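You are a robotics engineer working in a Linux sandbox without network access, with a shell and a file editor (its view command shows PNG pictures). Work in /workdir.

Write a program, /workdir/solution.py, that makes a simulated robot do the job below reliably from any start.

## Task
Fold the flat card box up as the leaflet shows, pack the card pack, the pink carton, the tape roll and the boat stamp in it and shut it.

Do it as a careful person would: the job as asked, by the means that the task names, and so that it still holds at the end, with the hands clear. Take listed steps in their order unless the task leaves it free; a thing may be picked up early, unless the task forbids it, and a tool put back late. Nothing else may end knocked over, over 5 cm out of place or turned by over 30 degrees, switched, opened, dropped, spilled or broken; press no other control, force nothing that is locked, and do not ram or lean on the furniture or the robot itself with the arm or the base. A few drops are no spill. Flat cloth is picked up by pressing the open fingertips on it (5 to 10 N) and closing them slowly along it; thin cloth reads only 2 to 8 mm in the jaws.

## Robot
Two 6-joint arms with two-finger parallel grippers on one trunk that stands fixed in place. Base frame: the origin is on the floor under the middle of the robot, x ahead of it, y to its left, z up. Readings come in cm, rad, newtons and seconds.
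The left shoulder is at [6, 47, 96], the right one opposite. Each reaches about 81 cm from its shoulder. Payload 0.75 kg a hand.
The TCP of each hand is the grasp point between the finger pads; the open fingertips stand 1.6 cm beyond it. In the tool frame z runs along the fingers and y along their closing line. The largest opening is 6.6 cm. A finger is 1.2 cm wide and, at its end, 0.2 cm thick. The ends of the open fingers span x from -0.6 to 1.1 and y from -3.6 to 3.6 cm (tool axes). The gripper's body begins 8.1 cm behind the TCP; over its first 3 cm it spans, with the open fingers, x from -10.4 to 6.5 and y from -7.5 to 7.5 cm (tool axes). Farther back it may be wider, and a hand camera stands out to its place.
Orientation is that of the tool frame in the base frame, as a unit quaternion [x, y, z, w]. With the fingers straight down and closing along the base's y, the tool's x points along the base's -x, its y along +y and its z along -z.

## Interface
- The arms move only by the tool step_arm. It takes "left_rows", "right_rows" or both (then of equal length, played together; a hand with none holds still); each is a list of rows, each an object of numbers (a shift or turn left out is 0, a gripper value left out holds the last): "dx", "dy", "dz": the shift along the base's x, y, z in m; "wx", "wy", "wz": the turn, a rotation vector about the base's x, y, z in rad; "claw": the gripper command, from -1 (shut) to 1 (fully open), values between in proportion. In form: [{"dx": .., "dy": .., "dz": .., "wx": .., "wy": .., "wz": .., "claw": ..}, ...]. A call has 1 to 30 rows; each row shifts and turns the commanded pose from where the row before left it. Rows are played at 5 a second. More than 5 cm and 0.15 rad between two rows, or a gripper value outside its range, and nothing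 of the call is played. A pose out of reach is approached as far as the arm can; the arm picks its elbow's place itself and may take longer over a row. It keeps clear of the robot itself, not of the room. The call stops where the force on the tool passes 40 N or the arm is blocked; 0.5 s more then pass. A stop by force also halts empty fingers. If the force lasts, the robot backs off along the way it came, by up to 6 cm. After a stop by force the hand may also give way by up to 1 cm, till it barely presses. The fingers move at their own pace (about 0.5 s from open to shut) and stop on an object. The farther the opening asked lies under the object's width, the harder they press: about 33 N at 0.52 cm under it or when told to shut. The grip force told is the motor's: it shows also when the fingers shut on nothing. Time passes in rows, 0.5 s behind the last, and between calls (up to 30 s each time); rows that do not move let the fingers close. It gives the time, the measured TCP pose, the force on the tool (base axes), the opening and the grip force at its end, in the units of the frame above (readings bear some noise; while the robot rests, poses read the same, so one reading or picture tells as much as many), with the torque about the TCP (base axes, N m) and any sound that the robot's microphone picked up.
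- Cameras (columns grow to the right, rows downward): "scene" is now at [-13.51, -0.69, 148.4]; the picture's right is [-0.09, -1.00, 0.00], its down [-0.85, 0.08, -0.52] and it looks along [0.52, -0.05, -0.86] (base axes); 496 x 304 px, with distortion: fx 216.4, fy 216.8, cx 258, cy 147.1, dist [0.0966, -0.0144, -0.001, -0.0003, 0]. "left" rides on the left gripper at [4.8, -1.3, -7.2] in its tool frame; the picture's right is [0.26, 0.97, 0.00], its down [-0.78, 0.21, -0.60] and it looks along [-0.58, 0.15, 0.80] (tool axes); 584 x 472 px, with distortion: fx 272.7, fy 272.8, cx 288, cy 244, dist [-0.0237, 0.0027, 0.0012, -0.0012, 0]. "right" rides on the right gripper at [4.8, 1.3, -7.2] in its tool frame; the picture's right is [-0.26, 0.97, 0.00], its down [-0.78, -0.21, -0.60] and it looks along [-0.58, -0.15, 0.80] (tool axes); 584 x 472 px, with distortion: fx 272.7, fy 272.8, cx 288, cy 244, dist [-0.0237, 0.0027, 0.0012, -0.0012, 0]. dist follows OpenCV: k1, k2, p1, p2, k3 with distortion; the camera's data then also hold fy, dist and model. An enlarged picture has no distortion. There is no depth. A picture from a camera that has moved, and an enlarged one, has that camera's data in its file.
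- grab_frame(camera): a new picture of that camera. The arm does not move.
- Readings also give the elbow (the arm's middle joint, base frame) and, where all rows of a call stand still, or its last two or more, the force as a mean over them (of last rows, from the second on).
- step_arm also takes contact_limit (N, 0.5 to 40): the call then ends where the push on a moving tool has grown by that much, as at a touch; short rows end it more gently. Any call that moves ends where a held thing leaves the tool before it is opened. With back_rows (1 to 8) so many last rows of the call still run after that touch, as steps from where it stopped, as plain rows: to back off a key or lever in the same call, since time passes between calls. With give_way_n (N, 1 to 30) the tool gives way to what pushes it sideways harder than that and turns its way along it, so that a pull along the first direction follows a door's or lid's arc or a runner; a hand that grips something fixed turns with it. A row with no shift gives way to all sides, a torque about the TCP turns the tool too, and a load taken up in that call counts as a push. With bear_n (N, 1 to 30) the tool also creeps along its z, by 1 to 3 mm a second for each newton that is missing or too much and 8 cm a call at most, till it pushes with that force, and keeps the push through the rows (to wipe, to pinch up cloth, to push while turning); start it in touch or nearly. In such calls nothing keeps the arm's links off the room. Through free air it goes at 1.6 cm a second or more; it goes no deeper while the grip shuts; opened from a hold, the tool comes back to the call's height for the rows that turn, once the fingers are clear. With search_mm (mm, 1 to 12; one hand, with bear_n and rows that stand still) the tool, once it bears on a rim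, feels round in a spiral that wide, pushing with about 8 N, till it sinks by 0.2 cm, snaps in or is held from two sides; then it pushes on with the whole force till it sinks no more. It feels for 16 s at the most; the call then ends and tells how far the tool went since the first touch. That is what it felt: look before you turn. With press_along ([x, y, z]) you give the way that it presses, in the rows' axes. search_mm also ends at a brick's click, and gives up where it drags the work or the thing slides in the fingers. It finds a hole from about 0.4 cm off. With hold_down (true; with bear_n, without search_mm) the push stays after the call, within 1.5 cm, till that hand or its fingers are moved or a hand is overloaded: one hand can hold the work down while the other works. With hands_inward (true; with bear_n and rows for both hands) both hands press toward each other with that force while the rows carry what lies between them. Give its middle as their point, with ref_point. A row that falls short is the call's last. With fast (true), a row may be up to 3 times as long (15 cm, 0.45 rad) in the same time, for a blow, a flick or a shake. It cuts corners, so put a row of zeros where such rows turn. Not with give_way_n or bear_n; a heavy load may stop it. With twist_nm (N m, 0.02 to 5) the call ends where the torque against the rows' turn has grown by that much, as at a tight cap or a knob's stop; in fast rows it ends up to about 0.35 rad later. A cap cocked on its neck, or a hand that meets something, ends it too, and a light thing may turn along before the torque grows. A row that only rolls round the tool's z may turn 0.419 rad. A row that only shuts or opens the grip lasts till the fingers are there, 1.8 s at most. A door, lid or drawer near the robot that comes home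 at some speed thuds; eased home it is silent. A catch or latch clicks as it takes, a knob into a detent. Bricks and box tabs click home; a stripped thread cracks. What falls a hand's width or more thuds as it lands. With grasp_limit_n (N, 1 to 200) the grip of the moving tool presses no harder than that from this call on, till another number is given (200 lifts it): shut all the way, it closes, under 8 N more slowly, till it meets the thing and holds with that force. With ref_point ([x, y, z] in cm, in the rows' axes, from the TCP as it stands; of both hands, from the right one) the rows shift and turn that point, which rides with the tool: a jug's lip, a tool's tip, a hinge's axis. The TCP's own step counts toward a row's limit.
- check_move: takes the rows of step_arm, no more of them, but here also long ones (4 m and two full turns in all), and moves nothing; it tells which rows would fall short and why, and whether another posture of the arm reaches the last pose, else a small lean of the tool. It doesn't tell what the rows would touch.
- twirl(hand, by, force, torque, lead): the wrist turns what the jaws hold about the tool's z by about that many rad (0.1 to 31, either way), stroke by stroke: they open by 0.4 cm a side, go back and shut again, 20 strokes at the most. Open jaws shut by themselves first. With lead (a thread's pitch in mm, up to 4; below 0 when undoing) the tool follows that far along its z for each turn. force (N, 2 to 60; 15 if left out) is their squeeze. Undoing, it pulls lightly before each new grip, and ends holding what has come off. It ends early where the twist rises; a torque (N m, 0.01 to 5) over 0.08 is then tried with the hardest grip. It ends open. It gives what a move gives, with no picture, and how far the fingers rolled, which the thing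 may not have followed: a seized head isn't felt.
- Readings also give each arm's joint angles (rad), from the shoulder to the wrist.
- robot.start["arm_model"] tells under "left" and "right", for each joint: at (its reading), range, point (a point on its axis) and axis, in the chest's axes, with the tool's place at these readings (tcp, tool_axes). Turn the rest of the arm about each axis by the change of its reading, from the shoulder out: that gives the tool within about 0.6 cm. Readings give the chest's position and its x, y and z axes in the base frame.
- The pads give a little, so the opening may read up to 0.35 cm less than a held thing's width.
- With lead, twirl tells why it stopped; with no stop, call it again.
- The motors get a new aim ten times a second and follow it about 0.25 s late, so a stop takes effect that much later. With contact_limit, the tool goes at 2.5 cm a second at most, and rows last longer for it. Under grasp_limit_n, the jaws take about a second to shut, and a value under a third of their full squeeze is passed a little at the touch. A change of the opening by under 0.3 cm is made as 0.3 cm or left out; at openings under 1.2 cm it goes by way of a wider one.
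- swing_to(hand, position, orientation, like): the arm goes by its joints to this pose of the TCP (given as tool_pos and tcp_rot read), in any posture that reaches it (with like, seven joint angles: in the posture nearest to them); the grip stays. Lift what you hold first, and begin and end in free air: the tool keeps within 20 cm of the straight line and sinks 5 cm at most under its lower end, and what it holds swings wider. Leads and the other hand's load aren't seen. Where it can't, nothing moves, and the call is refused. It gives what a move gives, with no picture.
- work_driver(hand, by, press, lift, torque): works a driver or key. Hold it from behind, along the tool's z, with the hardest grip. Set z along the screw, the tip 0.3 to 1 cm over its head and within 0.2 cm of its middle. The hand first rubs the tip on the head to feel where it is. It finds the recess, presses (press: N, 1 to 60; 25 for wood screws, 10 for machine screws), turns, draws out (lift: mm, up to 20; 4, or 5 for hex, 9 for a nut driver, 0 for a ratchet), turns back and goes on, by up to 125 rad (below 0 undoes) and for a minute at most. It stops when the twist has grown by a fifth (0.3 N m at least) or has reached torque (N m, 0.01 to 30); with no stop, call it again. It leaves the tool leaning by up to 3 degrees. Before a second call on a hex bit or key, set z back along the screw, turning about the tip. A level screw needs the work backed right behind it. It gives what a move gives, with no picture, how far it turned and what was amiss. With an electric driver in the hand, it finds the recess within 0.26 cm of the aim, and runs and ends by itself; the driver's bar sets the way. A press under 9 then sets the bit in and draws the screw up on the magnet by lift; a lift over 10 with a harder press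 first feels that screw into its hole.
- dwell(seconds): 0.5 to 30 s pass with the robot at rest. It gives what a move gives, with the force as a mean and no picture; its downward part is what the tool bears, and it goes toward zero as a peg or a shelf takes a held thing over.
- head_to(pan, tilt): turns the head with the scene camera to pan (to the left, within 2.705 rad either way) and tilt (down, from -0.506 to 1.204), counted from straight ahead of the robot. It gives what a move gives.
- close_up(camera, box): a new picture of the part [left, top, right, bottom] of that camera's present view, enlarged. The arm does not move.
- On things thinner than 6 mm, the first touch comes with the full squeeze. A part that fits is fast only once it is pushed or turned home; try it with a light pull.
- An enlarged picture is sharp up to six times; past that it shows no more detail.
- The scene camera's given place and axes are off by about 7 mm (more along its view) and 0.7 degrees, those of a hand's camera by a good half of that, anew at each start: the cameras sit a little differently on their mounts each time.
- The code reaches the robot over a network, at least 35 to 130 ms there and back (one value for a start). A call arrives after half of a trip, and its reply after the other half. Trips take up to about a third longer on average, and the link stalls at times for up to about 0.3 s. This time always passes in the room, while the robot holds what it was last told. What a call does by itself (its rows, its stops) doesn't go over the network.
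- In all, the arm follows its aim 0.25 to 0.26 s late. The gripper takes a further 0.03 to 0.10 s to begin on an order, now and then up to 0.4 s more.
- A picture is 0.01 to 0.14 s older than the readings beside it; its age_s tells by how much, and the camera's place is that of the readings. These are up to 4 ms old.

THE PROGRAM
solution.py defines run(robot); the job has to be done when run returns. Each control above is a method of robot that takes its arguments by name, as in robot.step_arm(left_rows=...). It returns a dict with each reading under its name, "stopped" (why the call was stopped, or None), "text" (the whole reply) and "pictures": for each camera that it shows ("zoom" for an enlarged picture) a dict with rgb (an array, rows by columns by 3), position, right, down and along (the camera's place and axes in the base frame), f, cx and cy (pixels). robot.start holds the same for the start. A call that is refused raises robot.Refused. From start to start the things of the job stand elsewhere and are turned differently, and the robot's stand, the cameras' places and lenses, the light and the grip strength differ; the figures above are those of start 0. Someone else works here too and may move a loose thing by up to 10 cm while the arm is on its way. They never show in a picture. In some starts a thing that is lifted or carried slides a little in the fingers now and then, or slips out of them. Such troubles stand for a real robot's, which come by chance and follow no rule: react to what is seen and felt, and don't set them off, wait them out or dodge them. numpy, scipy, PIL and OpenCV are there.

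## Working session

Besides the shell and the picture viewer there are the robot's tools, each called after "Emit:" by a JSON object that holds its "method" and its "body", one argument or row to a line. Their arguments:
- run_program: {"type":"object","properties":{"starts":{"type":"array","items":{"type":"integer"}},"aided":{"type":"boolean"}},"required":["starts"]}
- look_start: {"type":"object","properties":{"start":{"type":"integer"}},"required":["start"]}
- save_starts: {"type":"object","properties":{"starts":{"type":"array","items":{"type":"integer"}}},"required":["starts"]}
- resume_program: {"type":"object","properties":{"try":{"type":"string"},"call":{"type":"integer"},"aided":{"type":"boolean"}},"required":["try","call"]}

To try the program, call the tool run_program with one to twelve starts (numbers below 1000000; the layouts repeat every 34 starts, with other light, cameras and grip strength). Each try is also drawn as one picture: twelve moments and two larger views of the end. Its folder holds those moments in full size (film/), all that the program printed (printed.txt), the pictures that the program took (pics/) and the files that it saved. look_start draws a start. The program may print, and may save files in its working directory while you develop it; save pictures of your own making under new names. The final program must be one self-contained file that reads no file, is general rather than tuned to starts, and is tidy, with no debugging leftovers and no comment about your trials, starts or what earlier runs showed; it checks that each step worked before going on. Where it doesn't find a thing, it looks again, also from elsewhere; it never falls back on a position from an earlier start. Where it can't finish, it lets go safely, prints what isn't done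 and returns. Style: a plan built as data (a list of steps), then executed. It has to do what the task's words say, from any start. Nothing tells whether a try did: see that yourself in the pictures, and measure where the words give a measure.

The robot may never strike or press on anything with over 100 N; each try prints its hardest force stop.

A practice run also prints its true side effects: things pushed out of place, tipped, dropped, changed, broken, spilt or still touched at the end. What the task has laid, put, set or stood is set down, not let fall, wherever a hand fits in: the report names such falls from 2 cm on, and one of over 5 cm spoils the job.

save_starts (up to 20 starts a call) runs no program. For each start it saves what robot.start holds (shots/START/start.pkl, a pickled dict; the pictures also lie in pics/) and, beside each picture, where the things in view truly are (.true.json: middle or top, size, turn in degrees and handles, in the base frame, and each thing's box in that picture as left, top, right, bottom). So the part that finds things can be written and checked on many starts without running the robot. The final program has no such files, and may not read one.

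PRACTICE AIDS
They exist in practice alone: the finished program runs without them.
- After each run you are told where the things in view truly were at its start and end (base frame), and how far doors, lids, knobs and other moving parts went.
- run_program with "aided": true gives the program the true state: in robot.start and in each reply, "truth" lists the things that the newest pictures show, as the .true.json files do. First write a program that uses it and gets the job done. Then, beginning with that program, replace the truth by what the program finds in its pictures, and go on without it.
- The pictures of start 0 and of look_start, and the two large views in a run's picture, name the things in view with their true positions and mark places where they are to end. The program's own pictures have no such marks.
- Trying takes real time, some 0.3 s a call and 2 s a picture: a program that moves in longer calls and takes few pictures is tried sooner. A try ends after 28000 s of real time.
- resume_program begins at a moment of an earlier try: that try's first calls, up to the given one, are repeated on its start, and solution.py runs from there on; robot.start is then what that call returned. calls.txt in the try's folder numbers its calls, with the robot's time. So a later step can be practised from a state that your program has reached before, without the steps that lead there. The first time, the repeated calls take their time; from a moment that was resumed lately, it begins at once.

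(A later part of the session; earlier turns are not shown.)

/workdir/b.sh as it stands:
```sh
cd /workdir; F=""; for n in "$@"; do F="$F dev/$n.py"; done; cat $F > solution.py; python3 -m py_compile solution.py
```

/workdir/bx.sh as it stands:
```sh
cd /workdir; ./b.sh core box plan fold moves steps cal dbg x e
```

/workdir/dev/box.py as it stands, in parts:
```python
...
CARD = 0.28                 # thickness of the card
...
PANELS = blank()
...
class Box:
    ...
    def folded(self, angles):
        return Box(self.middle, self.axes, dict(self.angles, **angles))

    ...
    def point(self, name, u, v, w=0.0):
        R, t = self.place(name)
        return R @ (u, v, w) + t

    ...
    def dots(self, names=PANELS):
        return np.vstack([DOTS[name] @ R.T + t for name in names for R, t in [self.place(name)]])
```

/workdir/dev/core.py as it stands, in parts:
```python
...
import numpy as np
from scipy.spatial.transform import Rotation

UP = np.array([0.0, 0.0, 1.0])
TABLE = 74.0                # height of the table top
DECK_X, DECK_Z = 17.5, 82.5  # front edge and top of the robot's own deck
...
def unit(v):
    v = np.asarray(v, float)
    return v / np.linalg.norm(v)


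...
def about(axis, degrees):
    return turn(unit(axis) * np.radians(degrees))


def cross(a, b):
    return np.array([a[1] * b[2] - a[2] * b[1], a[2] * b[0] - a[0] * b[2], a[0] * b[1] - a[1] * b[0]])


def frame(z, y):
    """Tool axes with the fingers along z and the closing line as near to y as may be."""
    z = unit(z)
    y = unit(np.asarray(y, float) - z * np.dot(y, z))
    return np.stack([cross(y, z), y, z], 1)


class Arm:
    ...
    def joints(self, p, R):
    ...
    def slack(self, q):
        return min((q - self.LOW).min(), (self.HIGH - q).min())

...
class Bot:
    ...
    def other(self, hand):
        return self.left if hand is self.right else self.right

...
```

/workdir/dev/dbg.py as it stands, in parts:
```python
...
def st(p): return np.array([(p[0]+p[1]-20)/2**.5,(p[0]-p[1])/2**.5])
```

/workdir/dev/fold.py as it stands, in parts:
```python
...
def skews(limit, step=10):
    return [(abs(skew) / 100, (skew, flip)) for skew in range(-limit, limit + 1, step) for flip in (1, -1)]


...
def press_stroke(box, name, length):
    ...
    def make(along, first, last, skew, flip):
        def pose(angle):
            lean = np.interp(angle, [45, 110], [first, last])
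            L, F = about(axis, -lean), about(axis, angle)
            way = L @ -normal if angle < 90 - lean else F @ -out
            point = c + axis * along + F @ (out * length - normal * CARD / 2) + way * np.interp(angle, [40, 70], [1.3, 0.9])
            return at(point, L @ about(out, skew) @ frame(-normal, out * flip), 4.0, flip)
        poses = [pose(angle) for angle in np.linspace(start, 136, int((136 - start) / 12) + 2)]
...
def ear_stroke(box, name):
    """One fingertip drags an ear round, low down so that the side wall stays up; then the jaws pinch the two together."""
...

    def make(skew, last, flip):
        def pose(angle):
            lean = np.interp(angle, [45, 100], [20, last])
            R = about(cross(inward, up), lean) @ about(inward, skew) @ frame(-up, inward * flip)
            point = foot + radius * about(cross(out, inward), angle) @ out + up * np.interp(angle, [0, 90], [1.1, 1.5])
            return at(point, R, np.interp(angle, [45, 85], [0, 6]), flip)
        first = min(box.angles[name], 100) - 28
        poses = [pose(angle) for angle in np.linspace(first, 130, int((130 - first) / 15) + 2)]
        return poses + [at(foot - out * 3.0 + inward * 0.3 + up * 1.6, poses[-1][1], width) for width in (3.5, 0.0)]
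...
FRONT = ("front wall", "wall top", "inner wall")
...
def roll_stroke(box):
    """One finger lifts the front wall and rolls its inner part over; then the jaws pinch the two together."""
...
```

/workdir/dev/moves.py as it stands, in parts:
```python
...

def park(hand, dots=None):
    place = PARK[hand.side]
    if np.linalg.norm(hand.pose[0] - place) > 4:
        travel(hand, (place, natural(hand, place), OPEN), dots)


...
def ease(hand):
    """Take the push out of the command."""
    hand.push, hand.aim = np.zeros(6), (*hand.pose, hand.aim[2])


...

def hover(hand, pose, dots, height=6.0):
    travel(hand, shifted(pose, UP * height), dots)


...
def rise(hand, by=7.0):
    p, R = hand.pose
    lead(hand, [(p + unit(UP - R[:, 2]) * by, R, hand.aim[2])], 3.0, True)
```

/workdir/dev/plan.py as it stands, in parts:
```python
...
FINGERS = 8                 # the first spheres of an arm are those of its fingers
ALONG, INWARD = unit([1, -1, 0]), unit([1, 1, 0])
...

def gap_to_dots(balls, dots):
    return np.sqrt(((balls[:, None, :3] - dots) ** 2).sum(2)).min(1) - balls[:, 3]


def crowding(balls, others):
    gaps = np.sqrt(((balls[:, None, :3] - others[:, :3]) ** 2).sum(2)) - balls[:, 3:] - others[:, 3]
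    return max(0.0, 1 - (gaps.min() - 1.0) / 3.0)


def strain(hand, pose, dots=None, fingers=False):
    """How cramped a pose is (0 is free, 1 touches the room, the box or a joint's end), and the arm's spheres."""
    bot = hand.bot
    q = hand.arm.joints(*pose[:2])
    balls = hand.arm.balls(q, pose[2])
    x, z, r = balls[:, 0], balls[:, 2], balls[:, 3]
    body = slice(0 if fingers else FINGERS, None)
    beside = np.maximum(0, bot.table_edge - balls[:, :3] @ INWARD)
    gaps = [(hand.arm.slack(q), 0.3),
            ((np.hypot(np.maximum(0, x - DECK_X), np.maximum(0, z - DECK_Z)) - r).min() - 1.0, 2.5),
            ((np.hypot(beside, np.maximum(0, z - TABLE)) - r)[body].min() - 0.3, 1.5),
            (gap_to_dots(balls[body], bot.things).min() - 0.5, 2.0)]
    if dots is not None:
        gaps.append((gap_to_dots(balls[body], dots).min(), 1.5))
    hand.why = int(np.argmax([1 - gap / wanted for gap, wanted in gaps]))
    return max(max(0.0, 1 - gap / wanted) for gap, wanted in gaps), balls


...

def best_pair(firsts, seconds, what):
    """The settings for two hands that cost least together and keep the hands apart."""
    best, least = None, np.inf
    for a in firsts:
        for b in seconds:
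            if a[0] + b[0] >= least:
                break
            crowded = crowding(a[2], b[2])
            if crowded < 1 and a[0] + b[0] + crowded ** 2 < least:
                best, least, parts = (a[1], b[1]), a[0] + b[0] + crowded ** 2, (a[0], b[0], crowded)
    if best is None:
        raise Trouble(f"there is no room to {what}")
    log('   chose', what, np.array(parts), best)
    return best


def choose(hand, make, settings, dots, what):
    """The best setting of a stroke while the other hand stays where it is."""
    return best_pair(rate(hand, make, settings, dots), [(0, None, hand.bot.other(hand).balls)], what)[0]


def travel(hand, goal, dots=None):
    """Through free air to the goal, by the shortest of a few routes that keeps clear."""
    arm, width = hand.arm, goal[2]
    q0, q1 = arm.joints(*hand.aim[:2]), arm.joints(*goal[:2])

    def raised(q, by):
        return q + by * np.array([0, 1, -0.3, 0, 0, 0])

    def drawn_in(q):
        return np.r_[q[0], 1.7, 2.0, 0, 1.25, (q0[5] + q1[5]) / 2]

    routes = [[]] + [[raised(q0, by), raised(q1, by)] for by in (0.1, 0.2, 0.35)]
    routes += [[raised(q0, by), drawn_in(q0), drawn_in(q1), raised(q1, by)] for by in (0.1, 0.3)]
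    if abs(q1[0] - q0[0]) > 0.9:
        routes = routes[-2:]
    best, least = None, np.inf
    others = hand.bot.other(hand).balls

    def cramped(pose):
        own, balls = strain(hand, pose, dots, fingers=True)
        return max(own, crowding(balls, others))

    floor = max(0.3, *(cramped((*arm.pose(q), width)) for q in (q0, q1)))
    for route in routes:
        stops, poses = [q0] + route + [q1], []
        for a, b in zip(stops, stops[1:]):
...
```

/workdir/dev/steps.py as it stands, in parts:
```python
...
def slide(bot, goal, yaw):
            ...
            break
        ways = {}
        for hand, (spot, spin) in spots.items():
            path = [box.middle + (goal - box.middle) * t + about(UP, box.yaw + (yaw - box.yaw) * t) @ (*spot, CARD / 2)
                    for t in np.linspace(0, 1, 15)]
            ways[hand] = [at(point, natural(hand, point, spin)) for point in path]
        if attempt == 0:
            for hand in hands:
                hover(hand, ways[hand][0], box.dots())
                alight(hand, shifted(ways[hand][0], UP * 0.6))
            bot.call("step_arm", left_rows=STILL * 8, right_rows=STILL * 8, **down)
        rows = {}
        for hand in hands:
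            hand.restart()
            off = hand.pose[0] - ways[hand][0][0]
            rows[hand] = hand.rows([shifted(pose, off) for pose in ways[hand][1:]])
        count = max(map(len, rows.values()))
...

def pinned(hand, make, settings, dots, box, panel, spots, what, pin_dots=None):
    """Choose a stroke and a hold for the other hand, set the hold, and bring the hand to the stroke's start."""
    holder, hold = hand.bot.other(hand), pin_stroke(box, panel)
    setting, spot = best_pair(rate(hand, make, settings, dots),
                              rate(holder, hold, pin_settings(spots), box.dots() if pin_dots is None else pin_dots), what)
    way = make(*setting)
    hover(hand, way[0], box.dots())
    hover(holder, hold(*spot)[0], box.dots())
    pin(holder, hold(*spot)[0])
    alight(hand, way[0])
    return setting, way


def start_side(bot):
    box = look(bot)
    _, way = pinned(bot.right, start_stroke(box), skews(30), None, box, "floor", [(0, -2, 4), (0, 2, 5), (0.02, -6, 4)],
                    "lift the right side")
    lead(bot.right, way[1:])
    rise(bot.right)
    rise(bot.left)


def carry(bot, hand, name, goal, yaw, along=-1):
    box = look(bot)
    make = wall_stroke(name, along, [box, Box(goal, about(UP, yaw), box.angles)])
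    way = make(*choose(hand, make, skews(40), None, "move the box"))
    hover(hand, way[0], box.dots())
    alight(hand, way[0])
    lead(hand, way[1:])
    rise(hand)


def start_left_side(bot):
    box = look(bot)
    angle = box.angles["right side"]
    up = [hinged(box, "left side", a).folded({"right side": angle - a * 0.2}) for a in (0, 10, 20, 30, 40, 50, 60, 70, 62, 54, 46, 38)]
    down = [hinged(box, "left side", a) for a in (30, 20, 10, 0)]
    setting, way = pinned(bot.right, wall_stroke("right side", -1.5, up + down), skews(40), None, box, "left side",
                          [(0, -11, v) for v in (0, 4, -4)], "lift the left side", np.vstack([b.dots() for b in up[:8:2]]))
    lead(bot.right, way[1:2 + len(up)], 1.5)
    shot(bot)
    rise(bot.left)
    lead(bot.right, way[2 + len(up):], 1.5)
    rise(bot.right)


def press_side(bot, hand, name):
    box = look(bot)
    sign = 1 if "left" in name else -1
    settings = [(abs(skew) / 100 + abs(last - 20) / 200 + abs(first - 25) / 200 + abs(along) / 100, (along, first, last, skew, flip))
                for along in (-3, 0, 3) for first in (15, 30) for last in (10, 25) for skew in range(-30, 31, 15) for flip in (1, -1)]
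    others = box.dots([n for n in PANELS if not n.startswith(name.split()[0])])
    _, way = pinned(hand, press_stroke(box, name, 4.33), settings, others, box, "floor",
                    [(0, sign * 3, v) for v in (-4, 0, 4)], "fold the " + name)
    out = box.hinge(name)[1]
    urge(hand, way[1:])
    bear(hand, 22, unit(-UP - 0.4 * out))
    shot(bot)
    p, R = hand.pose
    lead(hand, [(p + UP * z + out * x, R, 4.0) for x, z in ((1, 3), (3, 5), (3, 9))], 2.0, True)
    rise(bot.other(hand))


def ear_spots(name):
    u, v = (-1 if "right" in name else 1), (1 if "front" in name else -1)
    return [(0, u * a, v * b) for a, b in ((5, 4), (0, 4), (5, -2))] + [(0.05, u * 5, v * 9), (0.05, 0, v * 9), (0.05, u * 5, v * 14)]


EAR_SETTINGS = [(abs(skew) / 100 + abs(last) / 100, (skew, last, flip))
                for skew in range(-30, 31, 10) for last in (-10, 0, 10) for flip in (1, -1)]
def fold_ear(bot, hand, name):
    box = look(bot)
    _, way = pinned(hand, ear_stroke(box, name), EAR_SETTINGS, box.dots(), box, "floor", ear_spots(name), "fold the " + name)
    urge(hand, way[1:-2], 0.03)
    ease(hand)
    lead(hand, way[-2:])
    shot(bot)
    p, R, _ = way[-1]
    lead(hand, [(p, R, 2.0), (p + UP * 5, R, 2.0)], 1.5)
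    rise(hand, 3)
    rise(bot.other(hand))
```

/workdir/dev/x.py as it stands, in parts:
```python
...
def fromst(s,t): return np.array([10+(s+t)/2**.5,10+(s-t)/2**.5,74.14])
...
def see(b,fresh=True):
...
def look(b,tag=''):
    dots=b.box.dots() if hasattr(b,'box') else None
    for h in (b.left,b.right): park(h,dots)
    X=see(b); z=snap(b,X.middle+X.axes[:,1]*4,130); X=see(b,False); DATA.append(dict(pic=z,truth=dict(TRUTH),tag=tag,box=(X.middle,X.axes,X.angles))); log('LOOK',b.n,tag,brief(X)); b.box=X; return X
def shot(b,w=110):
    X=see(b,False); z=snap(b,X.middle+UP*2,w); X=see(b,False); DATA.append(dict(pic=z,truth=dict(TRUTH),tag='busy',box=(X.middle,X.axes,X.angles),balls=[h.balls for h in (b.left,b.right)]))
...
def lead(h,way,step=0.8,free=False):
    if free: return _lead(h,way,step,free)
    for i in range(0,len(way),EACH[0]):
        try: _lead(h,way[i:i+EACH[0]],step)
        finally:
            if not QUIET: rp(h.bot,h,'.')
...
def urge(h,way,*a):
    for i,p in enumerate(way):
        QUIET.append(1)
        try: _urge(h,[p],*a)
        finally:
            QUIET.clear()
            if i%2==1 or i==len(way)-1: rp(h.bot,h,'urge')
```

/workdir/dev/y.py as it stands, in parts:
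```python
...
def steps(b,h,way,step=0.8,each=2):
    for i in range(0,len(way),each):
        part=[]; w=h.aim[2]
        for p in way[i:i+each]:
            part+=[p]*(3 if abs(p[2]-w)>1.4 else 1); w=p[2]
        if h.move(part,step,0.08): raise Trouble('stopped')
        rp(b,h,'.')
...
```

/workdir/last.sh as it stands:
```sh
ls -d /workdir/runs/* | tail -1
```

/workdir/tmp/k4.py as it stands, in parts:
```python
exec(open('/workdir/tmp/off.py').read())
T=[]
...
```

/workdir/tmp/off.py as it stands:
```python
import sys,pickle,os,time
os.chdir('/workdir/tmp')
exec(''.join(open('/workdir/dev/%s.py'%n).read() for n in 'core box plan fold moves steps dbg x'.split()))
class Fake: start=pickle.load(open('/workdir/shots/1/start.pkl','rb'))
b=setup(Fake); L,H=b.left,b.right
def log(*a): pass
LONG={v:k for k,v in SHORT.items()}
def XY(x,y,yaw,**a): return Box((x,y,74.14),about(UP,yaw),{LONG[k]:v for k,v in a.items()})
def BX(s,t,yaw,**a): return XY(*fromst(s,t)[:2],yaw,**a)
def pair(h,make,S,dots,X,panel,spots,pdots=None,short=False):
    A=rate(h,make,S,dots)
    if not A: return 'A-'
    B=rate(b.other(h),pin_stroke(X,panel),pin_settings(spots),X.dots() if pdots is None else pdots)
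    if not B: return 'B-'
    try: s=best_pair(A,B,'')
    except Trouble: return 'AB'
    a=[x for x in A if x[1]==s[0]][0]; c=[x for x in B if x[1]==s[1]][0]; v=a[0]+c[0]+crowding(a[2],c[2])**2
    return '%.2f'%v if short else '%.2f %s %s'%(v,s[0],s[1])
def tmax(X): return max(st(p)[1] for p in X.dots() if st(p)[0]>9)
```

```bash
cd /workdir; cat $(./last.sh)/log.txt | cut -c1-200; tail -5 $(./last.sh)/printed.txt
```

```text
LOOK 5  [12.92 19.61] yaw -50 z 74.1 tilt 0 rs:83 rfe:-33 ls:82 lbe:-31 llw:12
   chose fold the right front ear [0.   0.05 0.  ] ((0, 0, 1), (-5, 9, 0, 0, 135))
   10 bear l [-5.3  9.   0.1] err [0. 0. 0.] w 0.0 18.2 [ 3. -1. 27.] [12.94 19.59] yaw -50 z 74.2 tilt 1 rs:83 rfe:-33 rbe:-33 ls:80 lfe:-30 lbe:-31 llw:12
   16 urge r [ 10.9 -10.    0.9] err [-0.   0.2 -0. ] w 0.0 19.0 [ 1. 10. -5.] [12.95 19.6 ] yaw -50 z 74.2 tilt 1 rs:83 rfe:-16 rbe:-33 ls:80 lfe:-30 lbe:-31 llw:12
   18 urge r [  8.8 -10.8   1. ] err [ 0.  -0.   0.1] w 0.0 18.1 [ 1.  8. -4.] [12.94 19.59] yaw -50 z 74.2 tilt 1 rs:85 rfe:11 rbe:-33 ls:80 lfe:-30 lbe:-31 llw:12
   20 urge r [  6.7 -10.4   0.8] err [ 0.1 -0.1 -0.2] w 0.0 18.7 [ 2. -8.  2.] [12.94 19.59] yaw -50 z 74.2 tilt 1 rs:93 rfe:40 rbe:-33 ls:81 lfe:-30 lbe:-31 llw:12
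   22 urge r [ 5.4 -8.8  1.2] err [-0.3 -0.   0. ] w 1.76 0.5 [ 1. -9.  3.] [12.95 19.6 ] yaw -50 z 74.1 tilt 0 rs:92 rfe:73 rbe:-33 ls:81 lfe:-30 lbe:-30 llw:12
   24 urge r [ 7.4 -6.7  1.2] err [ 0.1 -0.   0. ] w 5.98 0.3 [ 2. -9.  2.] [12.95 19.6 ] yaw -50 z 74.1 tilt 0 rs:86 rfe:101 rbe:-33 ls:81 lfe:-30 lbe:-30 llw:12
   26 urge r [ 7.7 -4.5  1.4] err [ 0.1 -0.  -0. ] w 5.96 0.1 [  2. -11.   3.] [12.95 19.6 ] yaw -50 z 74.2 tilt 1 rs:86 rfe:124 rbe:-33 ls:81 lfe:-30 lbe:-30 llw:12
   27 urge r [ 8.2 -3.5  1.4] err [-0.1  0.1  0. ] w 5.96 0.1 [  2. -11.   1.] [12.95 19.6 ] yaw -50 z 74.2 tilt 1 rs:84 rfe:135 rbe:-33 ls:81 lfe:-30 lbe:-30 llw:12
   28 . r [ 8.5 -3.4  1.5] err [ 0.2  0.  -0.1] w 0.65 24.0 [-2.  9. -0.] [12.97 19.62] yaw -49 z 74.1 tilt 0 rs:90 rfe:172 rbe:-33 ls:81 lfe:-30 lbe:-30 llw:12
   30 . r [ 8.4 -3.5  6.4] err [ 0.1  0.  -0.1] w 1.95 0.1 [-1.  2. -6.] [12.97 19.62] yaw -49 z 74.2 tilt 1 rs:83 rfe:95 rbe:-33 ls:81 lfe:-30 lbe:-30 llw:12
LOOK 36  [13.2 19. ] yaw -47 z 74.2 tilt 0 bw:4 rs:82 rfe:92 rbe:-33 ls:80 lfe:-31 lbe:-30 llw:12
   chose fold the left back ear [0.22 0.   0.  ] ((-20, 0, -1), (5, -4, 0, 0, 45))
   41 bear r [ 5.1 -4.2  0.3] err [0. 0. 0.] w 0.0 18.2 [-1.  2. 24.] [13.25 19.02] yaw -47 z 74.1 tilt 0 bw:4 rs:82 rfe:90 rbe:-33 ls:80 lfe:-31 lbe:-30 llw:12
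   45 urge l [-10.5   9.6   1.1] err [ 0.  -0.  -0.1] w 0.0 18.8 [-6. -1.  4.] [13.25 19.02] yaw -47 z 74.1 tilt 0 bw:4 rs:82 rfe:90 rbe:-33 ls:80 lfe:-31 lbe:-12 llw:12
   47 urge l [-8.7 10.2  1.2] err [-0.   0.1  0.1] w 0.0 19.1 [-5. -2.  4.] [13.27 19.01] yaw -47 z 74.1 tilt 0 bw:3 rs:82 rfe:90 rbe:-33 ls:81 lfe:-31 lbe:11 llw:12
   49 urge l [-6.7  9.6  1.2] err [ 0.1 -0.1 -0. ] w 0.0 19.1 [-6. -0.  4.] [13.27 19.01] yaw -47 z 74.1 tilt 0 bw:3 rs:82 rfe:90 rbe:-33 ls:82 lfe:-31 lbe:43 llw:12
   51 urge l [-6.2  8.3  1.3] err [ 0.  -0.   0.1] w 1.89 0.0 [-7. -1.  2.] [13.28 18.99] yaw -47 z 74.1 tilt 0 bw:3 rs:82 rfe:90 rbe:-33 ls:82 lfe:-31 lbe:74 llw:12
   53 urge l [-7.7  6.5  1.3] err [ 0.   0.1 -0. ] w 5.96 0.2 [-5. -0.  2.] [13.29 18.98] yaw -47 z 74.1 tilt 0 bw:3 rs:82 rfe:89 rbe:-33 ls:81 lfe:-31 lbe:101 llw:12
   55 urge l [-8.1  4.5  1.5] err [-0.  -0.1 -0.1] w 5.96 0.6 [ 8.  3. -5.] [13.29 18.98] yaw -47 z 74.1 tilt 0 bw:3 rs:82 rfe:89 rbe:-33 ls:80 lfe:-31 lbe:128 llw:12
   56 urge l [-8.7  3.8  1.6] err [-0.   0.1  0. ] w 5.96 0.4 [ 8.  2. -5.] [13.29 18.98] yaw -47 z 74.1 tilt 0 bw:3 rs:82 rfe:89 rbe:-33 ls:80 lfe:-30 lbe:139 llw:12
   57 . l [-8.4  3.1  1.6] err [-0.1 -0.1 -0.1] w 0.8 24.3 [-9.  1.  5.] [13.29 18.98] yaw -47 z 74.1 tilt 0 bw:3 rs:82 rfe:89 rbe:-33 ls:85 lfe:-32 lbe:172 llw:12
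   59 . l [-8.3  2.9  6.6] err [ 0.  -0.3 -0.1] w 1.99 0.1 [-1. -1. -5.] [13.29 18.98] yaw -47 z 74.1 tilt 0 bw:3 rs:82 rfe:89 rbe:-33 ls:81 lfe:-30 lbe:94 llw:12
LOOK 65  [12.66 19.45] yaw -50 z 74.1 tilt 0 bw:4 rs:82 rfe:84 rbe:-33 ls:79 lfe:-27 lbe:92 llw:12
   chose move the box [0.1 0.  0. ] ((-10, 1), None)
   69 . r [ 8.9 -0.   1.9] err [-0.3  0.   0. ] w 0.21 24.4 [-0.  1.  2.] [14.92 22.98] yaw -53 z 74.2 tilt 0 bw:4 rs:82 rfe:84 rbe:-33 ls:79 lfe:-27 lbe:92 llw:12
   70 . r [ 9.9 -1.1  6.8] err [-0.1 -0.2 -0.1] w 1.99 0.0 [-2. 12. -4.] [14.93 22.97] yaw -53 z 74.1 tilt 0 bw:5 rs:82 rfe:84 rbe:-33 ls:79 lfe:-27 lbe:92 llw:12
LOOK 74  [14.92 22.98] yaw -53 z 74.2 tilt 0 bw:5 rs:82 rfe:84 rbe:-33 ls:79 lfe:-27 lbe:92 llw:12
   chose fold the right back ear [0.54 0.23 0.  ] ((-30, 0, 1), (-5, 2, 30, 90, 225))
   80 bear l [-5.1  1.9  0.2] err [0. 0. 0.] w 0.0 19.1 [-0.  1. 27.] [14.85 22.85] yaw -54 z 74.1 tilt 0 bw:5 rs:82 rfe:84 rbe:-33 ls:61 lfe:-8 lbe:88 llw:12
   87 urge r [10.8  9.8  1.2] err [ 0.1 -0.1  0. ] w 0.0 18.6 [  1. -12.   3.] [14.85 22.85] yaw -54 z 74.1 tilt 0 bw:5 rs:82 rfe:84 rbe:-23 ls:60 lfe:-8 lbe:88 llw:12
   91 urge r [ 9.6 10.5  1.1] err [ 0.7  0.2 -0.1] w 0.0 18.9 [ 5. -6.  2.] [14.85 22.85] yaw -53 z 74.1 tilt 0 bw:5 rs:92 rfe:84 rbe:-3 ls:60 lfe:-8 lbe:88 llw:12
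   97 urge r [ 9.7 10.2  1.2] err [ 2.7  0.4 -0.1] w 0.0 19.1 [ 7.  8. -6.] [14.92 22.84] yaw -53 z 74.1 tilt 0 bw:5 rs:92 rfe:84 rbe:-3 ls:60 lfe:-8 lbe:88 llw:12
   103 urge r [10.6  9.3  1.6] err [4.2 0.9 0.5] w 1.51 0.1 [11. -1. -2.] [14.93 22.83] yaw -53 z 74.1 tilt 0 bw:5 rs:92 rfe:84 rbe:-3 ls:60 lfe:-8 lbe:88 llw:12
   109 urge r [13.3  8.5  1.9] err [5.3 1.2 0.6] w 5.8 0.0 [10. 19.  5.] [14.51 22.54] yaw -55 z 74.1 tilt 0 bw:5 rs:92 rfe:84 rbe:-6 ls:60 lfe:-8 lbe:88 llw:12
   115 urge r [13.2  9.   2.3] err [5.2 1.7 0.7] w 5.82 0.1 [11. 10.  8.] [13.48 22.1 ] yaw -60 z 74.1 tilt 0 bw:5 rs:92 rfe:84 rbe:-4 ls:58 lfe:-7 lbe:88 llw:12
   118 urge r [13.1  9.2  2.3] err [4.6 1.8 0.8] w 5.75 0.1 [ 7. 19.  8.] [13.05 21.88] yaw -63 z 74.1 tilt 0 bw:5 rs:92 rfe:84 rbe:-3 ls:57 lfe:-7 lbe:88 llw:12
   119 . r [9.7 8.  2.7] err [1.6 1.  1. ] w 0.0 17.3 [4. 0. 1.] [12.94 21.82] yaw -63 z 74.1 tilt 0 bw:5 rs:92 rfe:84 rbe:-10 ls:56 lfe:-7 lbe:88 llw:12
   121 . r [7.9 6.9 7.3] err [-0.3  0.1  0.6] w 1.99 0.0 [-1.  1. -6.] [13.05 21.85] yaw -63 z 74.1 tilt 0 bw:5 rs:84 rfe:84 rbe:-15 ls:57 lfe:-7 lbe:88 llw:12
LOOK 128  [14.   19.75] yaw -64 z 74.2 tilt 1 bw:5 rs:83 rfe:84 rbe:-15 ls:64 lfe:-16 lbe:88 llw:12
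   none fits left [3, 36, 0, 0, 3, 0]
end 128
TROUBLE there is no room to fold the left front ear
```

```bash
cd /workdir; python3 - <<'EOF'
s=open('/workdir/dev/plan.py').read()
a=s.index("def strain"); z=s.index("def best_pair")
s=s[:a]+'''class Keep:
    """Points of the box to keep off: all of them with the gripper's body, those that stand up with the fingers too.

    The fingers may touch the panels named in `worked`.
    """

    def __init__(self, boxes, worked=()):
        self.body = np.vstack([box.dots() for box in boxes])
        rest = np.vstack([box.dots([name for name in PANELS if name not in worked]) for box in boxes] + [(0, 0, 500)]) \\
            if worked is not PANELS else np.array([(0, 0, 500)])
        self.fingers = rest[rest[:, 2] > TABLE + 2.2]


def strain(hand, pose, keep, aloft=False):
    """How cramped a pose is (0 is free, 1 touches the room, the box or a joint's end), and the arm's spheres."""
    bot = hand.bot
    q = hand.arm.joints(*pose[:2])
    balls = hand.arm.balls(q, pose[2])
    x, z, r = balls[:, 0], balls[:, 2], balls[:, 3]
    body = slice(0 if aloft else FINGERS, None)
    beside = np.maximum(0, bot.table_edge - balls[:, :3] @ INWARD)
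    gaps = [(hand.arm.slack(q), 0.3),
            ((np.hypot(np.maximum(0, x - DECK_X), np.maximum(0, z - DECK_Z)) - r).min() - 1.0, 2.5),
            ((np.hypot(beside, np.maximum(0, z - TABLE)) - r)[body].min() - 0.3, 1.5),
            (gap_to_dots(balls[body], bot.things).min() - 0.5, 2.0),
            (gap_to_dots(balls[body], keep.body).min(), 1.5),
            (gap_to_dots(balls[:FINGERS], keep.fingers).min(), 1.2)]
    hand.why = int(np.argmax([1 - gap / wanted for gap, wanted in gaps]))
    return max(max(0.0, 1 - gap / wanted) for gap, wanted in gaps), balls


def rate(hand, make, settings, keep):
    """The workable settings of a stroke, best first: (cost, setting, spheres swept).

    `settings` holds pairs of an extra cost and the arguments with which `make` gives the stroke's poses.
    """
    rated, why = [], [0] * 7
    for extra, setting in settings:
        worst, swept, q0 = 0.0, [], None
        for pose in make(*setting):
            q = hand.arm.joints(*pose[:2])
            cramped, balls = strain(hand, pose, keep)
            worst, q0 = max(worst, cramped, 0 if q0 is None else np.abs(q - q0).max() - 1.2), q
            swept.append(balls)
            if worst >= 1:
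                why[hand.why if cramped >= 1 else 6] += 1
                break
        else:
            rated.append((extra + worst ** 2, setting, np.vstack(swept)))
    if not rated: log('   none fits', hand.side, why)
    return sorted(rated, key=lambda r: r[0])


'''+s[z:]
s=s.replace('''def gap_to_dots(balls, dots):
    return np.sqrt(((balls[:, None, :3] - dots) ** 2).sum(2)).min(1) - balls[:, 3]
''','''def gap_to_dots(balls, dots):
    return cdist(balls[:, :3], dots).min(1) - balls[:, 3]
''')
s=s.replace("gaps = np.sqrt(((balls[:, None, :3] - others[:, :3]) ** 2).sum(2)) - balls[:, 3:] - others[:, 3]","gaps = cdist(balls[:, :3], others[:, :3]) - balls[:, 3:] - others[:, 3]")
s=s.replace("def choose(hand, make, settings, dots, what)","def choose(hand, make, settings, keep, what)").replace("rate(hand, make, settings, dots), [(0","rate(hand, make, settings, keep), [(0")
s=s.replace("def travel(hand, goal, dots=None):","def travel(hand, goal, box):").replace("strain(hand, pose, dots, fingers=True)","strain(hand, pose, keep, aloft=True)").replace("    others = hand.bot.other(hand).balls\n","    others, keep = hand.bot.other(hand).balls, Keep([box])\n")
s=s.replace('''        rest = np.vstack([box.dots([name for name in PANELS if name not in worked]) for box in boxes] + [(0, 0, 500)]) \\
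            if worked is not PANELS else np.array([(0, 0, 500)])
''','''        rest = np.vstack([box.dots([name]) for box in boxes for name in PANELS if name not in worked] + [UP * 500])
''')
open('/workdir/dev/plan.py','w').write(s)
s=open('/workdir/dev/core.py').read()
s=s.replace("from scipy.spatial.transform","from scipy.spatial.distance import cdist\nfrom scipy.spatial.transform")
open('/workdir/dev/core.py','w').write(s)
s=open('/workdir/dev/moves.py').read()
s=s.replace("def park(hand, dots=None)","def park(hand, box)").replace("OPEN), dots)","OPEN), box)").replace("def hover(hand, pose, dots,","def hover(hand, pose, box,").replace("UP * height), dots)","UP * height), box)")
open('/workdir/dev/moves.py','w').write(s)
s=open('/workdir/dev/x.py').read()
s=s.replace("""    dots=b.box.dots() if hasattr(b,'box') else None
    for h in (b.left,b.right): park(h,dots)""","""    for h in (b.left,b.right): park(h,see(b,False))""")
open('/workdir/dev/x.py','w').write(s)
s=open('/workdir/dev/fold.py').read()
a=s.index("    def make(skew, last, flip):\n        def pose(angle):\n            lean = np.interp(angle, [45, 100]"); z=s.index("            point = foot + radius")
s=s[:a]+'''    spin = cross(out, inward)

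    def make(skew, last, flip):
        def pose(angle):
            late = np.interp(angle, [45, 100], [0, 1])
            R = about(cross(inward, up), last * late) @ about(cross(up, out), skew) @ frame(-up, inward * flip)
            R = about(cross(about(spin, 22) @ inward, up), (1 - late) * (22 - 0.4 * skew)) @ R
'''+s[z:].replace("about(cross(out, inward), angle)","about(spin, angle)")
open('/workdir/dev/fold.py','w').write(s)

s=open('/workdir/dev/steps.py').read()
s=s.replace("hover(hand, ways[hand][0], box.dots())","hover(hand, ways[hand][0], box)")
s=s.replace('''def pinned(hand, make, settings, dots, box, panel, spots, what, pin_dots=None):''','''def pinned(hand, make, settings, keep, box, panel, spots, what, pin_keep=None):''')
s=s.replace("rate(hand, make, settings, dots),","rate(hand, make, settings, keep),").replace("box.dots() if pin_dots is None else pin_dots","pin_keep or Keep([box])")
s=s.replace("way[0], box.dots())","way[0], box)").replace("[0], box.dots())","[0], box)")
s=s.replace("skews(30), None, box","skews(30), Keep([box], PANELS), box").replace('skews(40), None, "move','skews(40), Keep([box], PANELS), "move').replace("skews(40), None, box","skews(40), Keep([box], PANELS), box")
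s=s.replace("np.vstack([b.dots() for b in up[:8:2]])","Keep(up[:8:2])")
s=s.replace("""    others = box.dots([n for n in PANELS if not n.startswith(name.split()[0])])
""","").replace("settings, others, box","settings, Keep([box], PANELS), box")
s=s.replace("EAR_SETTINGS, box.dots(), box","EAR_SETTINGS, Keep([box], (name, PANELS[name][0])), box")
s=s.replace('''    u, v = (-1 if "right" in name else 1), (1 if "front" in name else -1)
    return [(0, u * a, v * b) for a, b in ((5, 4), (0, 4), (5, -2))] + [(0.05, u * 5, v * 9), (0.05, 0, v * 9), (0.05, u * 5, v * 14)]''','''    u, v = (-1 if "right" in name else 1), (1 if "front" in name else -1)
    return [(0, u * a, v * b) for a, b in ((4, 3), (0, 3), (4, -2))] + [(0.05, u * a, v * b) for a, b in ((5, 10), (0, 10), (5, 14))]''')
open('/workdir/dev/steps.py','w').write(s)

s=open('/workdir/tmp/off.py').read()
s=s.replace("X.dots() if pdots is None else pdots","pdots or Keep([X])")
s+='''
def room(X):
    D=X.dots(); S=np.array([st(p) for p in D]); board=np.maximum(35-S[:,1],np.maximum(S[:,0]-31,9-S[:,0])).min()
    deck=D[D[:,2]>76.8][:,0].min()-17.5 if (D[:,2]>76.8).any() else 9
    leaf=((np.array([43,52])-D[:,:2])@unit([32,27])).min()
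    return 'board %.0f deck %.0f leaf %.0f s %.0f'%(board,deck,leaf,st(X.middle)[0])
'''
open('/workdir/tmp/off.py','w').write(s)
EOF
cat > tmp/s1.py <<'EOF'
exec(open('/workdir/tmp/off.py').read())
for x,y,yaw in [(35,5,-50),(35,3,-25),(35,3,-10),(35,3,0),(35,6,0),(35,8,15),(34,12,30),(36,8,30),(33,6,15),(33,10,45)]:
    out=[]
    X=XY(x,y,yaw,rs=84,ls=84,rfe=-31,rbe=-31,lfe=-31,lbe=-31)
    for n in ('right front ear','right back ear','left front ear','left back ear'):
        out.append('/'.join(pair(h,ear_stroke(X,n),EAR_SETTINGS,Keep([X],(n,PANELS[n][0])),X,'floor',ear_spots(n),short=True) for h in (L,H)))
    print(x,y,yaw,room(X),out,flush=True)
EOF
time python3 tmp/s1.py
```

```text
35 5 -50 board 1 deck 1 leaf 10 s 14 ['A-/0.05', 'A-/A-', 'A-/A-', '0.15/A-']
35 3 -25 board 0 deck 2 leaf 11 s 13 ['A-/0.08', 'A-/A-', 'A-/A-', '0.33/A-']
35 3 -10 board -2 deck 4 leaf 13 s 13 ['A-/0.19', '0.35/A-', 'A-/A-', 'A-/A-']
35 3 0 board -4 deck 6 leaf 15 s 13 ['A-/0.31', '0.20/A-', 'A-/A-', 'A-/A-']
35 6 0 board -2 deck 6 leaf 13 s 15 ['A-/0.40', '0.15/A-', 'A-/A-', 'A-/A-']
35 8 15 board -2 deck 4 leaf 15 s 16 ['A-/A-', '0.05/A-', 'A-/A-', 'A-/A-']
34 12 30 board 2 deck 1 leaf 17 s 18 ['0.84/A-', '0.05/A-', 'A-/0.30', 'A-/A-']
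36 8 30 board -2 deck 3 leaf 18 s 17 ['A-/A-', '0.05/A-', 'A-/0.29', 'A-/A-']
33 6 15 board -2 deck 2 leaf 18 s 13 ['A-/A-', '0.05/A-', 'A-/A-', 'A-/A-']
33 10 45 board 3 deck -0 leaf 22 s 16 ['0.62/A-', '0.06/A-', 'AB/0.18', 'A-/A-']
real	0m10.718s
user	0m10.775s
sys	0m0.056s
```

```bash
cd /workdir; cat >> dev/steps.py <<'EOF'


ROLL_SETTINGS = [(abs(skew) / 100 + abs(u) / 100 + abs(first - 30) / 200, (u, first, last, skew, flip))
                 for u in (0, 2) for first in (20, 30) for last in (0, 15) for skew in range(-30, 31, 10) for flip in (1, -1)]
ROLL_SPOTS = [(0, 0, 5), (0, -4, 4), (0, 4, 4), (0.1, 0, 8), (0.1, -5, 8)]


def roll_front(bot, hand):
    box = look(bot)
    _, way = pinned(hand, roll_stroke(box), ROLL_SETTINGS, Keep([box], FRONT), box, "floor", ROLL_SPOTS, "roll the front wall")
    urge(hand, way[1:-2], 0.05)
    shot(bot)
    ease(hand)
    lead(hand, way[-2:])
    shot(bot)
    p, R, _ = way[-1]
    lead(hand, [(p, R, 2.5), (p + UP * 5, R, 2.5)], 1.5)
    rise(hand, 3)
    rise(bot.other(hand))
EOF
cat > tmp/s1.py <<'EOF'
exec(open('/workdir/tmp/off.py').read())
for s,t,yaw in [(10,24,-25),(11,24,-25),(11,24,-35),(12,24,-35),(11,26,-35),(11,22,-25),(10,22,-15),(12,26,-45),(11,25,-30)]:
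    X=BX(s,t,yaw,rs=84,ls=84,rfe=88,rbe=88,lfe=88,lbe=88)
    print(s,t,yaw,X.middle,room(X),room(X.folded({'front wall':30})),'over',[round(st(X.point('floor',u,-15.85))[0],1) for u in (-2,0,2)],pair(H,roll_stroke(X),ROLL_SETTINGS,Keep([X],FRONT),X,'floor',ROLL_SPOTS),flush=True)
EOF
time python3 tmp/s1.py
```

```text
10 24 -25 [34.04  0.1  74.14] board 1 deck 6 leaf 13 s 10 board 1 deck 3 leaf 13 s 10 over [np.float64(-5.6), np.float64(-4.9), np.float64(-4.2)] 0.45 (0, 20, 0, 20, 1) (0, 8, 15, 90, 135)
11 24 -25 [34.75  0.81 74.14] board 1 deck 6 leaf 12 s 11 board 1 deck 4 leaf 12 s 11 over [np.float64(-4.6), np.float64(-3.9), np.float64(-3.2)] 0.45 (0, 20, 0, 20, 1) (0, 8, 15, 90, 135)
11 24 -35 [34.75  0.81 74.14] board 1 deck 6 leaf 12 s 11 board 1 deck 2 leaf 12 s 11 over [np.float64(-5.0), np.float64(-4.6), np.float64(-4.3)] 0.73 (0, 20, 0, 30, 1) (0, 8, 15, 45, 135)
12 24 -35 [35.46  1.51 74.14] board 1 deck 7 leaf 11 s 12 board 1 deck 3 leaf 11 s 12 over [np.float64(-4.0), np.float64(-3.6), np.float64(-3.3)] 0.71 (0, 20, 0, 30, 1) (0, 8, 15, 45, 135)
11 26 -35 [36.16 -0.61 74.14] board -0 deck 8 leaf 12 s 11 board -0 deck 4 leaf 12 s 11 over [np.float64(-5.0), np.float64(-4.6), np.float64(-4.3)] 0.66 (0, 30, 0, 30, 1) (0, 8, 15, 90, 45)
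11 22 -25 [33.33  2.22 74.14] board 2 deck 5 leaf 13 s 11 board 2 deck 2 leaf 13 s 11 over [np.float64(-4.6), np.float64(-3.9), np.float64(-3.2)] 0.55 (0, 20, 0, 20, 1) (0, 8, 15, 90, 135)
10 22 -15 [32.63  1.51 74.14] board 2 deck 5 leaf 15 s 10 board 2 deck 4 leaf 15 s 10 over [np.float64(-4.7), np.float64(-3.7), np.float64(-2.7)] 0.40 (0, 30, 0, 20, 1) (0, 8, 15, 90, 135)
12 26 -45 [36.87  0.1  74.14] board -3 deck 8 leaf 11 s 12 board -3 deck 3 leaf 11 s 12 over [np.float64(-3.9), np.float64(-3.9), np.float64(-3.9)] 1.10 (0, 20, 0, 30, 1) (-4, 4, 15, 135, 135)
11 25 -30 [35.46  0.1  74.14] board 0 deck 7 leaf 12 s 11 board 0 deck 4 leaf 12 s 11 over [np.float64(-4.8), np.float64(-4.3), np.float64(-3.8)] 0.48 (0, 20, 0, 20, 1) (0, 8, 15, 90, 45)
real	0m3.428s
user	0m3.592s
sys	0m0.032s
```

```bash
cd /workdir; sed -i 's/^ROLL_SPOTS = .*/ROLL_SPOTS = [(abs(v) \/ 30, u, v) for u in (-4, 0, 4) for v in (0, 2, 3.5)]/' dev/steps.py; sed -i 's/for s,t,yaw in .*/for s,t,yaw in [(10,24,-25),(10.5,23.5,-22),(10,22,-15),(11,25,-30),(10,24,-15)]:/' tmp/s1.py; python3 tmp/s1.py
python3 - <<'EOF'
s=open('/workdir/dev/steps.py').read()
s=s.replace("for a in (0, 10, 20, 30, 40, 50, 60, 70, 62, 54, 46, 38)]","for a in (0, 10, 20, 30, 40, 47, 53, 45, 37, 29)]").replace("for a in (30, 20, 10, 0)]","for a in (20, 10, 0)]")
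open('/workdir/dev/steps.py','w').write(s)
EOF
cat > dev/e.py <<'EOF'
START=1
def P(x,y): return np.array([x,y,74.14])
def job(b):
    L,H=b.left,b.right
    start_left_side(b)
    carry(b,H,'right side',P(35,5),-50)
    press_side(b,H,'right side')
    press_side(b,L,'left side')
    fold_ear(b,H,'right front ear')
    fold_ear(b,L,'left back ear')
    carry(b,L,'left side',P(35,11),30,0)
    fold_ear(b,L,'right back ear')
    fold_ear(b,H,'left front ear')
    carry(b,L,'left side',fromst(10.5,23.5),-22,0)
    roll_front(b,H)
    look(b)
EOF
./bx.sh; sed -n 54,58p runs/034_start1/calls.txt
```

```text
10 24 -25 [34.04  0.1  74.14] board 1 deck 6 leaf 13 s 10 board 1 deck 3 leaf 13 s 10 over [np.float64(-5.6), np.float64(-4.9), np.float64(-4.2)] 0.61 (0, 20, 0, 20, 1) (0, 3.5, 30, 90, 225)
10.5 23.5 -22 [34.04  0.81 74.14] board 1 deck 6 leaf 13 s 10 board 1 deck 4 leaf 13 s 10 over [np.float64(-4.9), np.float64(-4.1), np.float64(-3.3)] 0.59 (0, 30, 0, 20, 1) (0, 3.5, 30, 90, 225)
10 22 -15 [32.63  1.51 74.14] board 2 deck 5 leaf 15 s 10 board 2 deck 4 leaf 15 s 10 over [np.float64(-4.7), np.float64(-3.7), np.float64(-2.7)] 0.69 (0, 30, 15, 20, 1) (-4, 0, 30, 90, 180)
11 25 -30 [35.46  0.1  74.14] board 0 deck 7 leaf 12 s 11 board 0 deck 4 leaf 12 s 11 over [np.float64(-4.8), np.float64(-4.3), np.float64(-3.8)] 0.60 (0, 20, 15, 20, 1) (-4, 0, 30, 90, 180)
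10 24 -15 [34.04  0.1  74.14] board -0 deck 6 leaf 15 s 10 board -0 deck 5 leaf 15 s 10 over [np.float64(-4.7), np.float64(-3.7), np.float64(-2.7)] 0.59 (0, 30, 15, 20, 1) (-4, 0, 30, 90, 180)
54 104.1 s step_arm
55 109.9 s step_arm
56 110.0 s grab_frame
57 110.2 s close_up
58 115.1 s step_arm
```

Emit:
{"method": "resume_program", "body": {
  "try": "034_start1",
  "call": 56,
  "aided": true
}}

```text
start 1: the program ran to its end; ended at 240 s after 79 calls; force stops 1, the hardest at 40 N; side effects: order box is still touched; picture: runs/038_start1/film.png
truly, at the start (base frame, cm): flat card box middle [37.4, 11.7, 74.1], turned -44.0 degrees; card pack middle [59.2, -4.0, 75.7], turned -43.0 degrees; flat card box inside top [37.5, 11.8, 74.3], turned -44.0 degrees; pink carton middle [65.4, -10.5, 75.7], turned -54.0 degrees; tape roll middle [52.0, -10.2, 75.7], turned 133.0 degrees; boat stamp middle [57.8, -16.4, 75.7], turned -37.0 degrees; flat card box right front ear middle [38.8, -2.3, 74.1], turned to -0.0 degrees (shut 90.0, open 0.0); flat card box left front ear middle [23.4, 12.8, 74.1], turned to -0.0 degrees (shut 90.0, open 0.0); flat card box front wall middle [31.3, 5.4, 74.1], turned to -0.0 degrees (shut 90.0, open 0.0); flat card box wall top middle [29.5, 3.6, 74.1], turned to -0.0 degrees (shut 90.0, open 0.0); flat card box inner wall middle [27.8, 1.9, 74.1], turned to 0.0 degrees (shut 90.0, open 0.0); flat card box left side middle [29.7, 19.3, 74.1], turned to 0.0 degrees (shut 90.0, open 0.0); flat card box left back ear middle [35.8, 25.5, 74.1], turned to 0.0 degrees (shut 90.0, open 0.0); flat card box right side middle [45.2, 4.2, 74.1], turned to 0.0 degrees (shut 90.0, open 0.0); flat card box back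 wall middle [43.6, 18.0, 74.1], turned to -0.0 degrees (shut 90.0, open 0.0); goods board middle [58.0, -10.0, 74.4], turned -47.0 degrees
truly, at the end (base frame, cm): flat card box middle [33.7, 6.9, 74.1], turned -50.0 degrees; card pack middle [59.2, -4.0, 75.7], turned -43.0 degrees; flat card box inside top [33.9, 7.0, 74.3], turned -50.0 degrees; pink carton middle [65.4, -10.5, 75.7], turned -54.0 degrees; tape roll middle [52.0, -10.2, 75.7], turned 133.0 degrees; boat stamp middle [57.8, -16.4, 75.7], turned -37.0 degrees; flat card box left side middle [26.8, 15.1, 74.8], turned to 18.3 degrees (shut 90.0, open 0.0); flat card box front wall middle [27.0, 1.2, 74.2], turned to 0.3 degrees (shut 90.0, open 0.0); flat card box wall top middle [25.1, -0.4, 74.2], turned to -0.4 degrees (shut 90.0, open 0.0); flat card box right side middle [39.5, 0.1, 76.3], turned to 82.5 degrees (shut 90.0, open 0.0); flat card box right front ear middle [33.4, -6.4, 76.1], turned to -22.1 degrees (shut 90.0, open 0.0); flat card box left back ear middle [33.6, 20.7, 74.9], turned to 1.1 degrees (shut 90.0, open 0.0); flat card box inner wall middle [23.2, -1.9, 74.2], turned to -0.1 degrees (shut 90.0, open 0.0); flat card box left front ear middle [19.9, 9.3, 74.8], turned to 0.1 degrees (shut 90.0, open 0.0); flat card box back wall middle [40.5, 12.6, 74.2], turned to 0.0 degrees (shut 90.0, open 0.0); flat card box right back ear middle [46.6, 4.9, 76.1], turned to -22.1 degrees (shut 90.0, open 0.0)
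truly, parts that move: flat card box right front ear turns from 90 (shut) to 0 (open) degrees: -0 at the start, -39.6 to 11.8 on the way, -22.1 at the end; flat card box left front ear turns from 90 (shut) to 0 (open) degrees: -0 at the start, -0 to 0.1 on the way, 0.1 at the end; flat card box front wall turns from 90 (shut) to 0 (open) degrees: -0 at the start, -1.2 to 1.1 on the way, 0.3 at the end; flat card box wall top turns from 90 (shut) to 0 (open) degrees: -0 at the start, -1.4 to -0 on the way, -0.4 at the end; flat card box inner wall turns from 90 (shut) to 0 (open) degrees: 0 at the start, -1.5 to 0 on the way, -0.1 at the end; flat card box left side turns from 90 (shut) to 0 (open) degrees: 0 at the start, -0.1 to 40.6 on the way, 18.3 at the end; flat card box left back ear turns from 90 (shut) to 0 (open) degrees: 0 at the start, 0 to 2 on the way, 1.1 at the end; flat card box right side turns from 90 (shut) to 0 (open) degrees: 0 at the start, 0 to 150.2 on the way, 82.5 at the end
```

```bash
cd /workdir; cat $(./last.sh)/log.txt | cut -c1-200; tail -5 $(./last.sh)/printed.txt
```

```text
LOOK 5  [11.64 18.71] yaw -50 z 74.1 tilt 0 rs:45
   chose lift the left side [0.12 0.   0.  ] ((-10, 1), (-11, 4, 0, 0, 135))
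   10 bear l [-11.4   4.1   0.1] err [0. 0. 0.] w 0.0 18.6 [ 1. -0. 30.] [11.65 18.72] yaw -50 z 74.1 tilt 0 rs:45
   16 . r [10.5  1.5  1.9] err [ 0.5  0.1 -0. ] w 0.21 23.4 [ 1.  9. -6.] [11.74 18.67] yaw -50 z 75.4 tilt 8 rs:45 ls:8
   17 . r [10.6  1.5  1.9] err [ 0.5  0.2 -0.2] w 0.21 23.6 [  0. -11.  -4.] [11.88 16.97] yaw -50 z 79.5 tilt 37 bw:11 rs:40 ls:37 llw:5
   18 . r [10.6  1.5  1.9] err [ 0.6  0.2 -0.6] w 0.21 24.0 [-3. 18.  1.] [11.99 16.66] yaw -49 z 79.9 tilt 40 bw:11 rs:40 ls:41 llw:6
   19 . r [10.6  1.5  1.8] err [ 0.6  0.2 -0.2] w 0.21 24.0 [2. 3. 2.] [11.84 17.86] yaw -49 z 78.1 tilt 26 bw:6 rs:41 ls:27 llw:4
   22 . r [10.5  1.5  1.9] err [0.1 0.1 0.5] w 0.21 24.1 [-1. -9.  5.] [11.6  18.33] yaw -49 z 74.1 tilt 0 rs:45 ls:18
   23 . r [13.9  0.5  5.3] err [ 0.2 -0.   0.1] w 1.99 0.1 [ 1. 10. -6.] [11.62 18.27] yaw -49 z 74.2 tilt 0 rs:44 ls:18
LOOK 28  [11.62 18.27] yaw -49 z 74.2 tilt 0 rs:44 ls:18
   chose move the box [0.48 0.   0.  ] ((-30, -1), None)
   32 . r [10.3  1.1  1.6] err [-0.3  0.2  0.2] w 0.21 24.0 [-1. -8.  6.] [14.21 20.72] yaw -50 z 74.1 tilt 0 rs:43 ls:18
   33 . r [13.3 -1.4  4.6] err [-0.   0.2 -0.1] w 1.99 0.0 [ 1.  8. -6.] [14.21 20.72] yaw -50 z 74.2 tilt 0 rs:43 ls:18
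LOOK 37  [14.21 20.71] yaw -50 z 74.2 tilt 0 rs:43 ls:18
   chose fold the right side [0.08 0.1  0.  ] ((3, 30, 25, 0, -1), (-3, 4, 15, 90, 135))
   44 bear l [-3.6  4.   0.1] err [0. 0. 0.] w 0.0 18.8 [ 4. -0. 24.] [14.21 20.72] yaw -50 z 74.1 tilt 0 rs:43 ls:18
   48 urge r [ 9.4 -3.1  2.8] err [ 0.1 -0.1 -0.2] w 3.99 0.2 [-0.  3. -5.] [14.21 20.72] yaw -50 z 74.1 tilt 0 rs:44 ls:18
   50 urge r [ 8.5 -2.9  4. ] err [ 0.3  0.1 -0.1] w 4.03 0.4 [ 1.  1. -7.] [14.21 20.72] yaw -50 z 74.1 tilt 0 rs:64 ls:18
   55 urge r [ 7.  -2.9  4.8] err [0.1 0.1 0.4] w 4.05 1.5 [ 3. -8. -1.] [14.21 20.72] yaw -50 z 74.1 tilt 0 rs:90 ls:18
   59 urge r [ 5.8 -3.1  3.4] err [ 0.2 -0.1 -0.7] w 4.05 1.1 [ 5.  7. -1.] [14.21 20.72] yaw -50 z 74.1 tilt 0 rs:116 ls:18
   63 urge r [ 4.5 -3.1  3.5] err [-0.  -0.1  0.1] w 4.07 1.9 [ 5.  2. -1.] [14.24 20.69] yaw -50 z 74.1 tilt 0 rs:135 ls:18
   64 bear r [ 4.1 -3.1  3. ] err [0. 0. 0.] w 3.95 0.1 [ 6.  8. 17.] [14.26 20.68] yaw -50 z 74.1 tilt 0 rs:150 rfe:-37 rbe:-37 ls:18
LOOK 71  [14.5  19.02] yaw -50 z 74.2 tilt 0 rs:82 rfe:-22 rbe:-22 ls:18
   chose fold the left side [0.35 0.1  0.  ] ((0, 30, 25, 30, 1), (3, -4, 15, 225, 45))
   76 bear r [ 3.1 -4.2  0.3] err [0. 0. 0.] w 0.0 19.1 [ 1. -1. 24.] [14.54 18.98] yaw -50 z 74.1 tilt 0 rs:82 rfe:-22 rbe:-22 ls:18
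STOP stopped in row 1 (left hand): the force on the tool passed its limit at 40 N (the readings are from after the 
end 79
TROUBLE the left hand was stopped
```

```bash
cd /workdir; python3 - <<'EOF'
s=open('/workdir/dev/fold.py').read()
s=s.replace("""            point = c + axis * along + F @ (out * length - normal * CARD / 2) + way * np.interp(angle, [40, 70], [1.3, 0.9])
""","""            edge = c + axis * along + F @ (out * length - normal * CARD / 2)
            point = edge + way * min(np.interp(angle, [40, 70], [1.3, 0.9]), (edge[2] - TABLE - 0.45) / max(0.1, -way[2]))
""")
open('/workdir/dev/fold.py','w').write(s)
EOF
sed -i "/start_left_side/d; /P(35,5)/d; /press_side(b,H/d" dev/e.py; ./bx.sh; sed -n 125,128p runs/038_start1/calls.txt
```

```text
125 222.0 s step_arm
126 222.1 s grab_frame
127 222.2 s close_up
128 227.2 s step_arm
```

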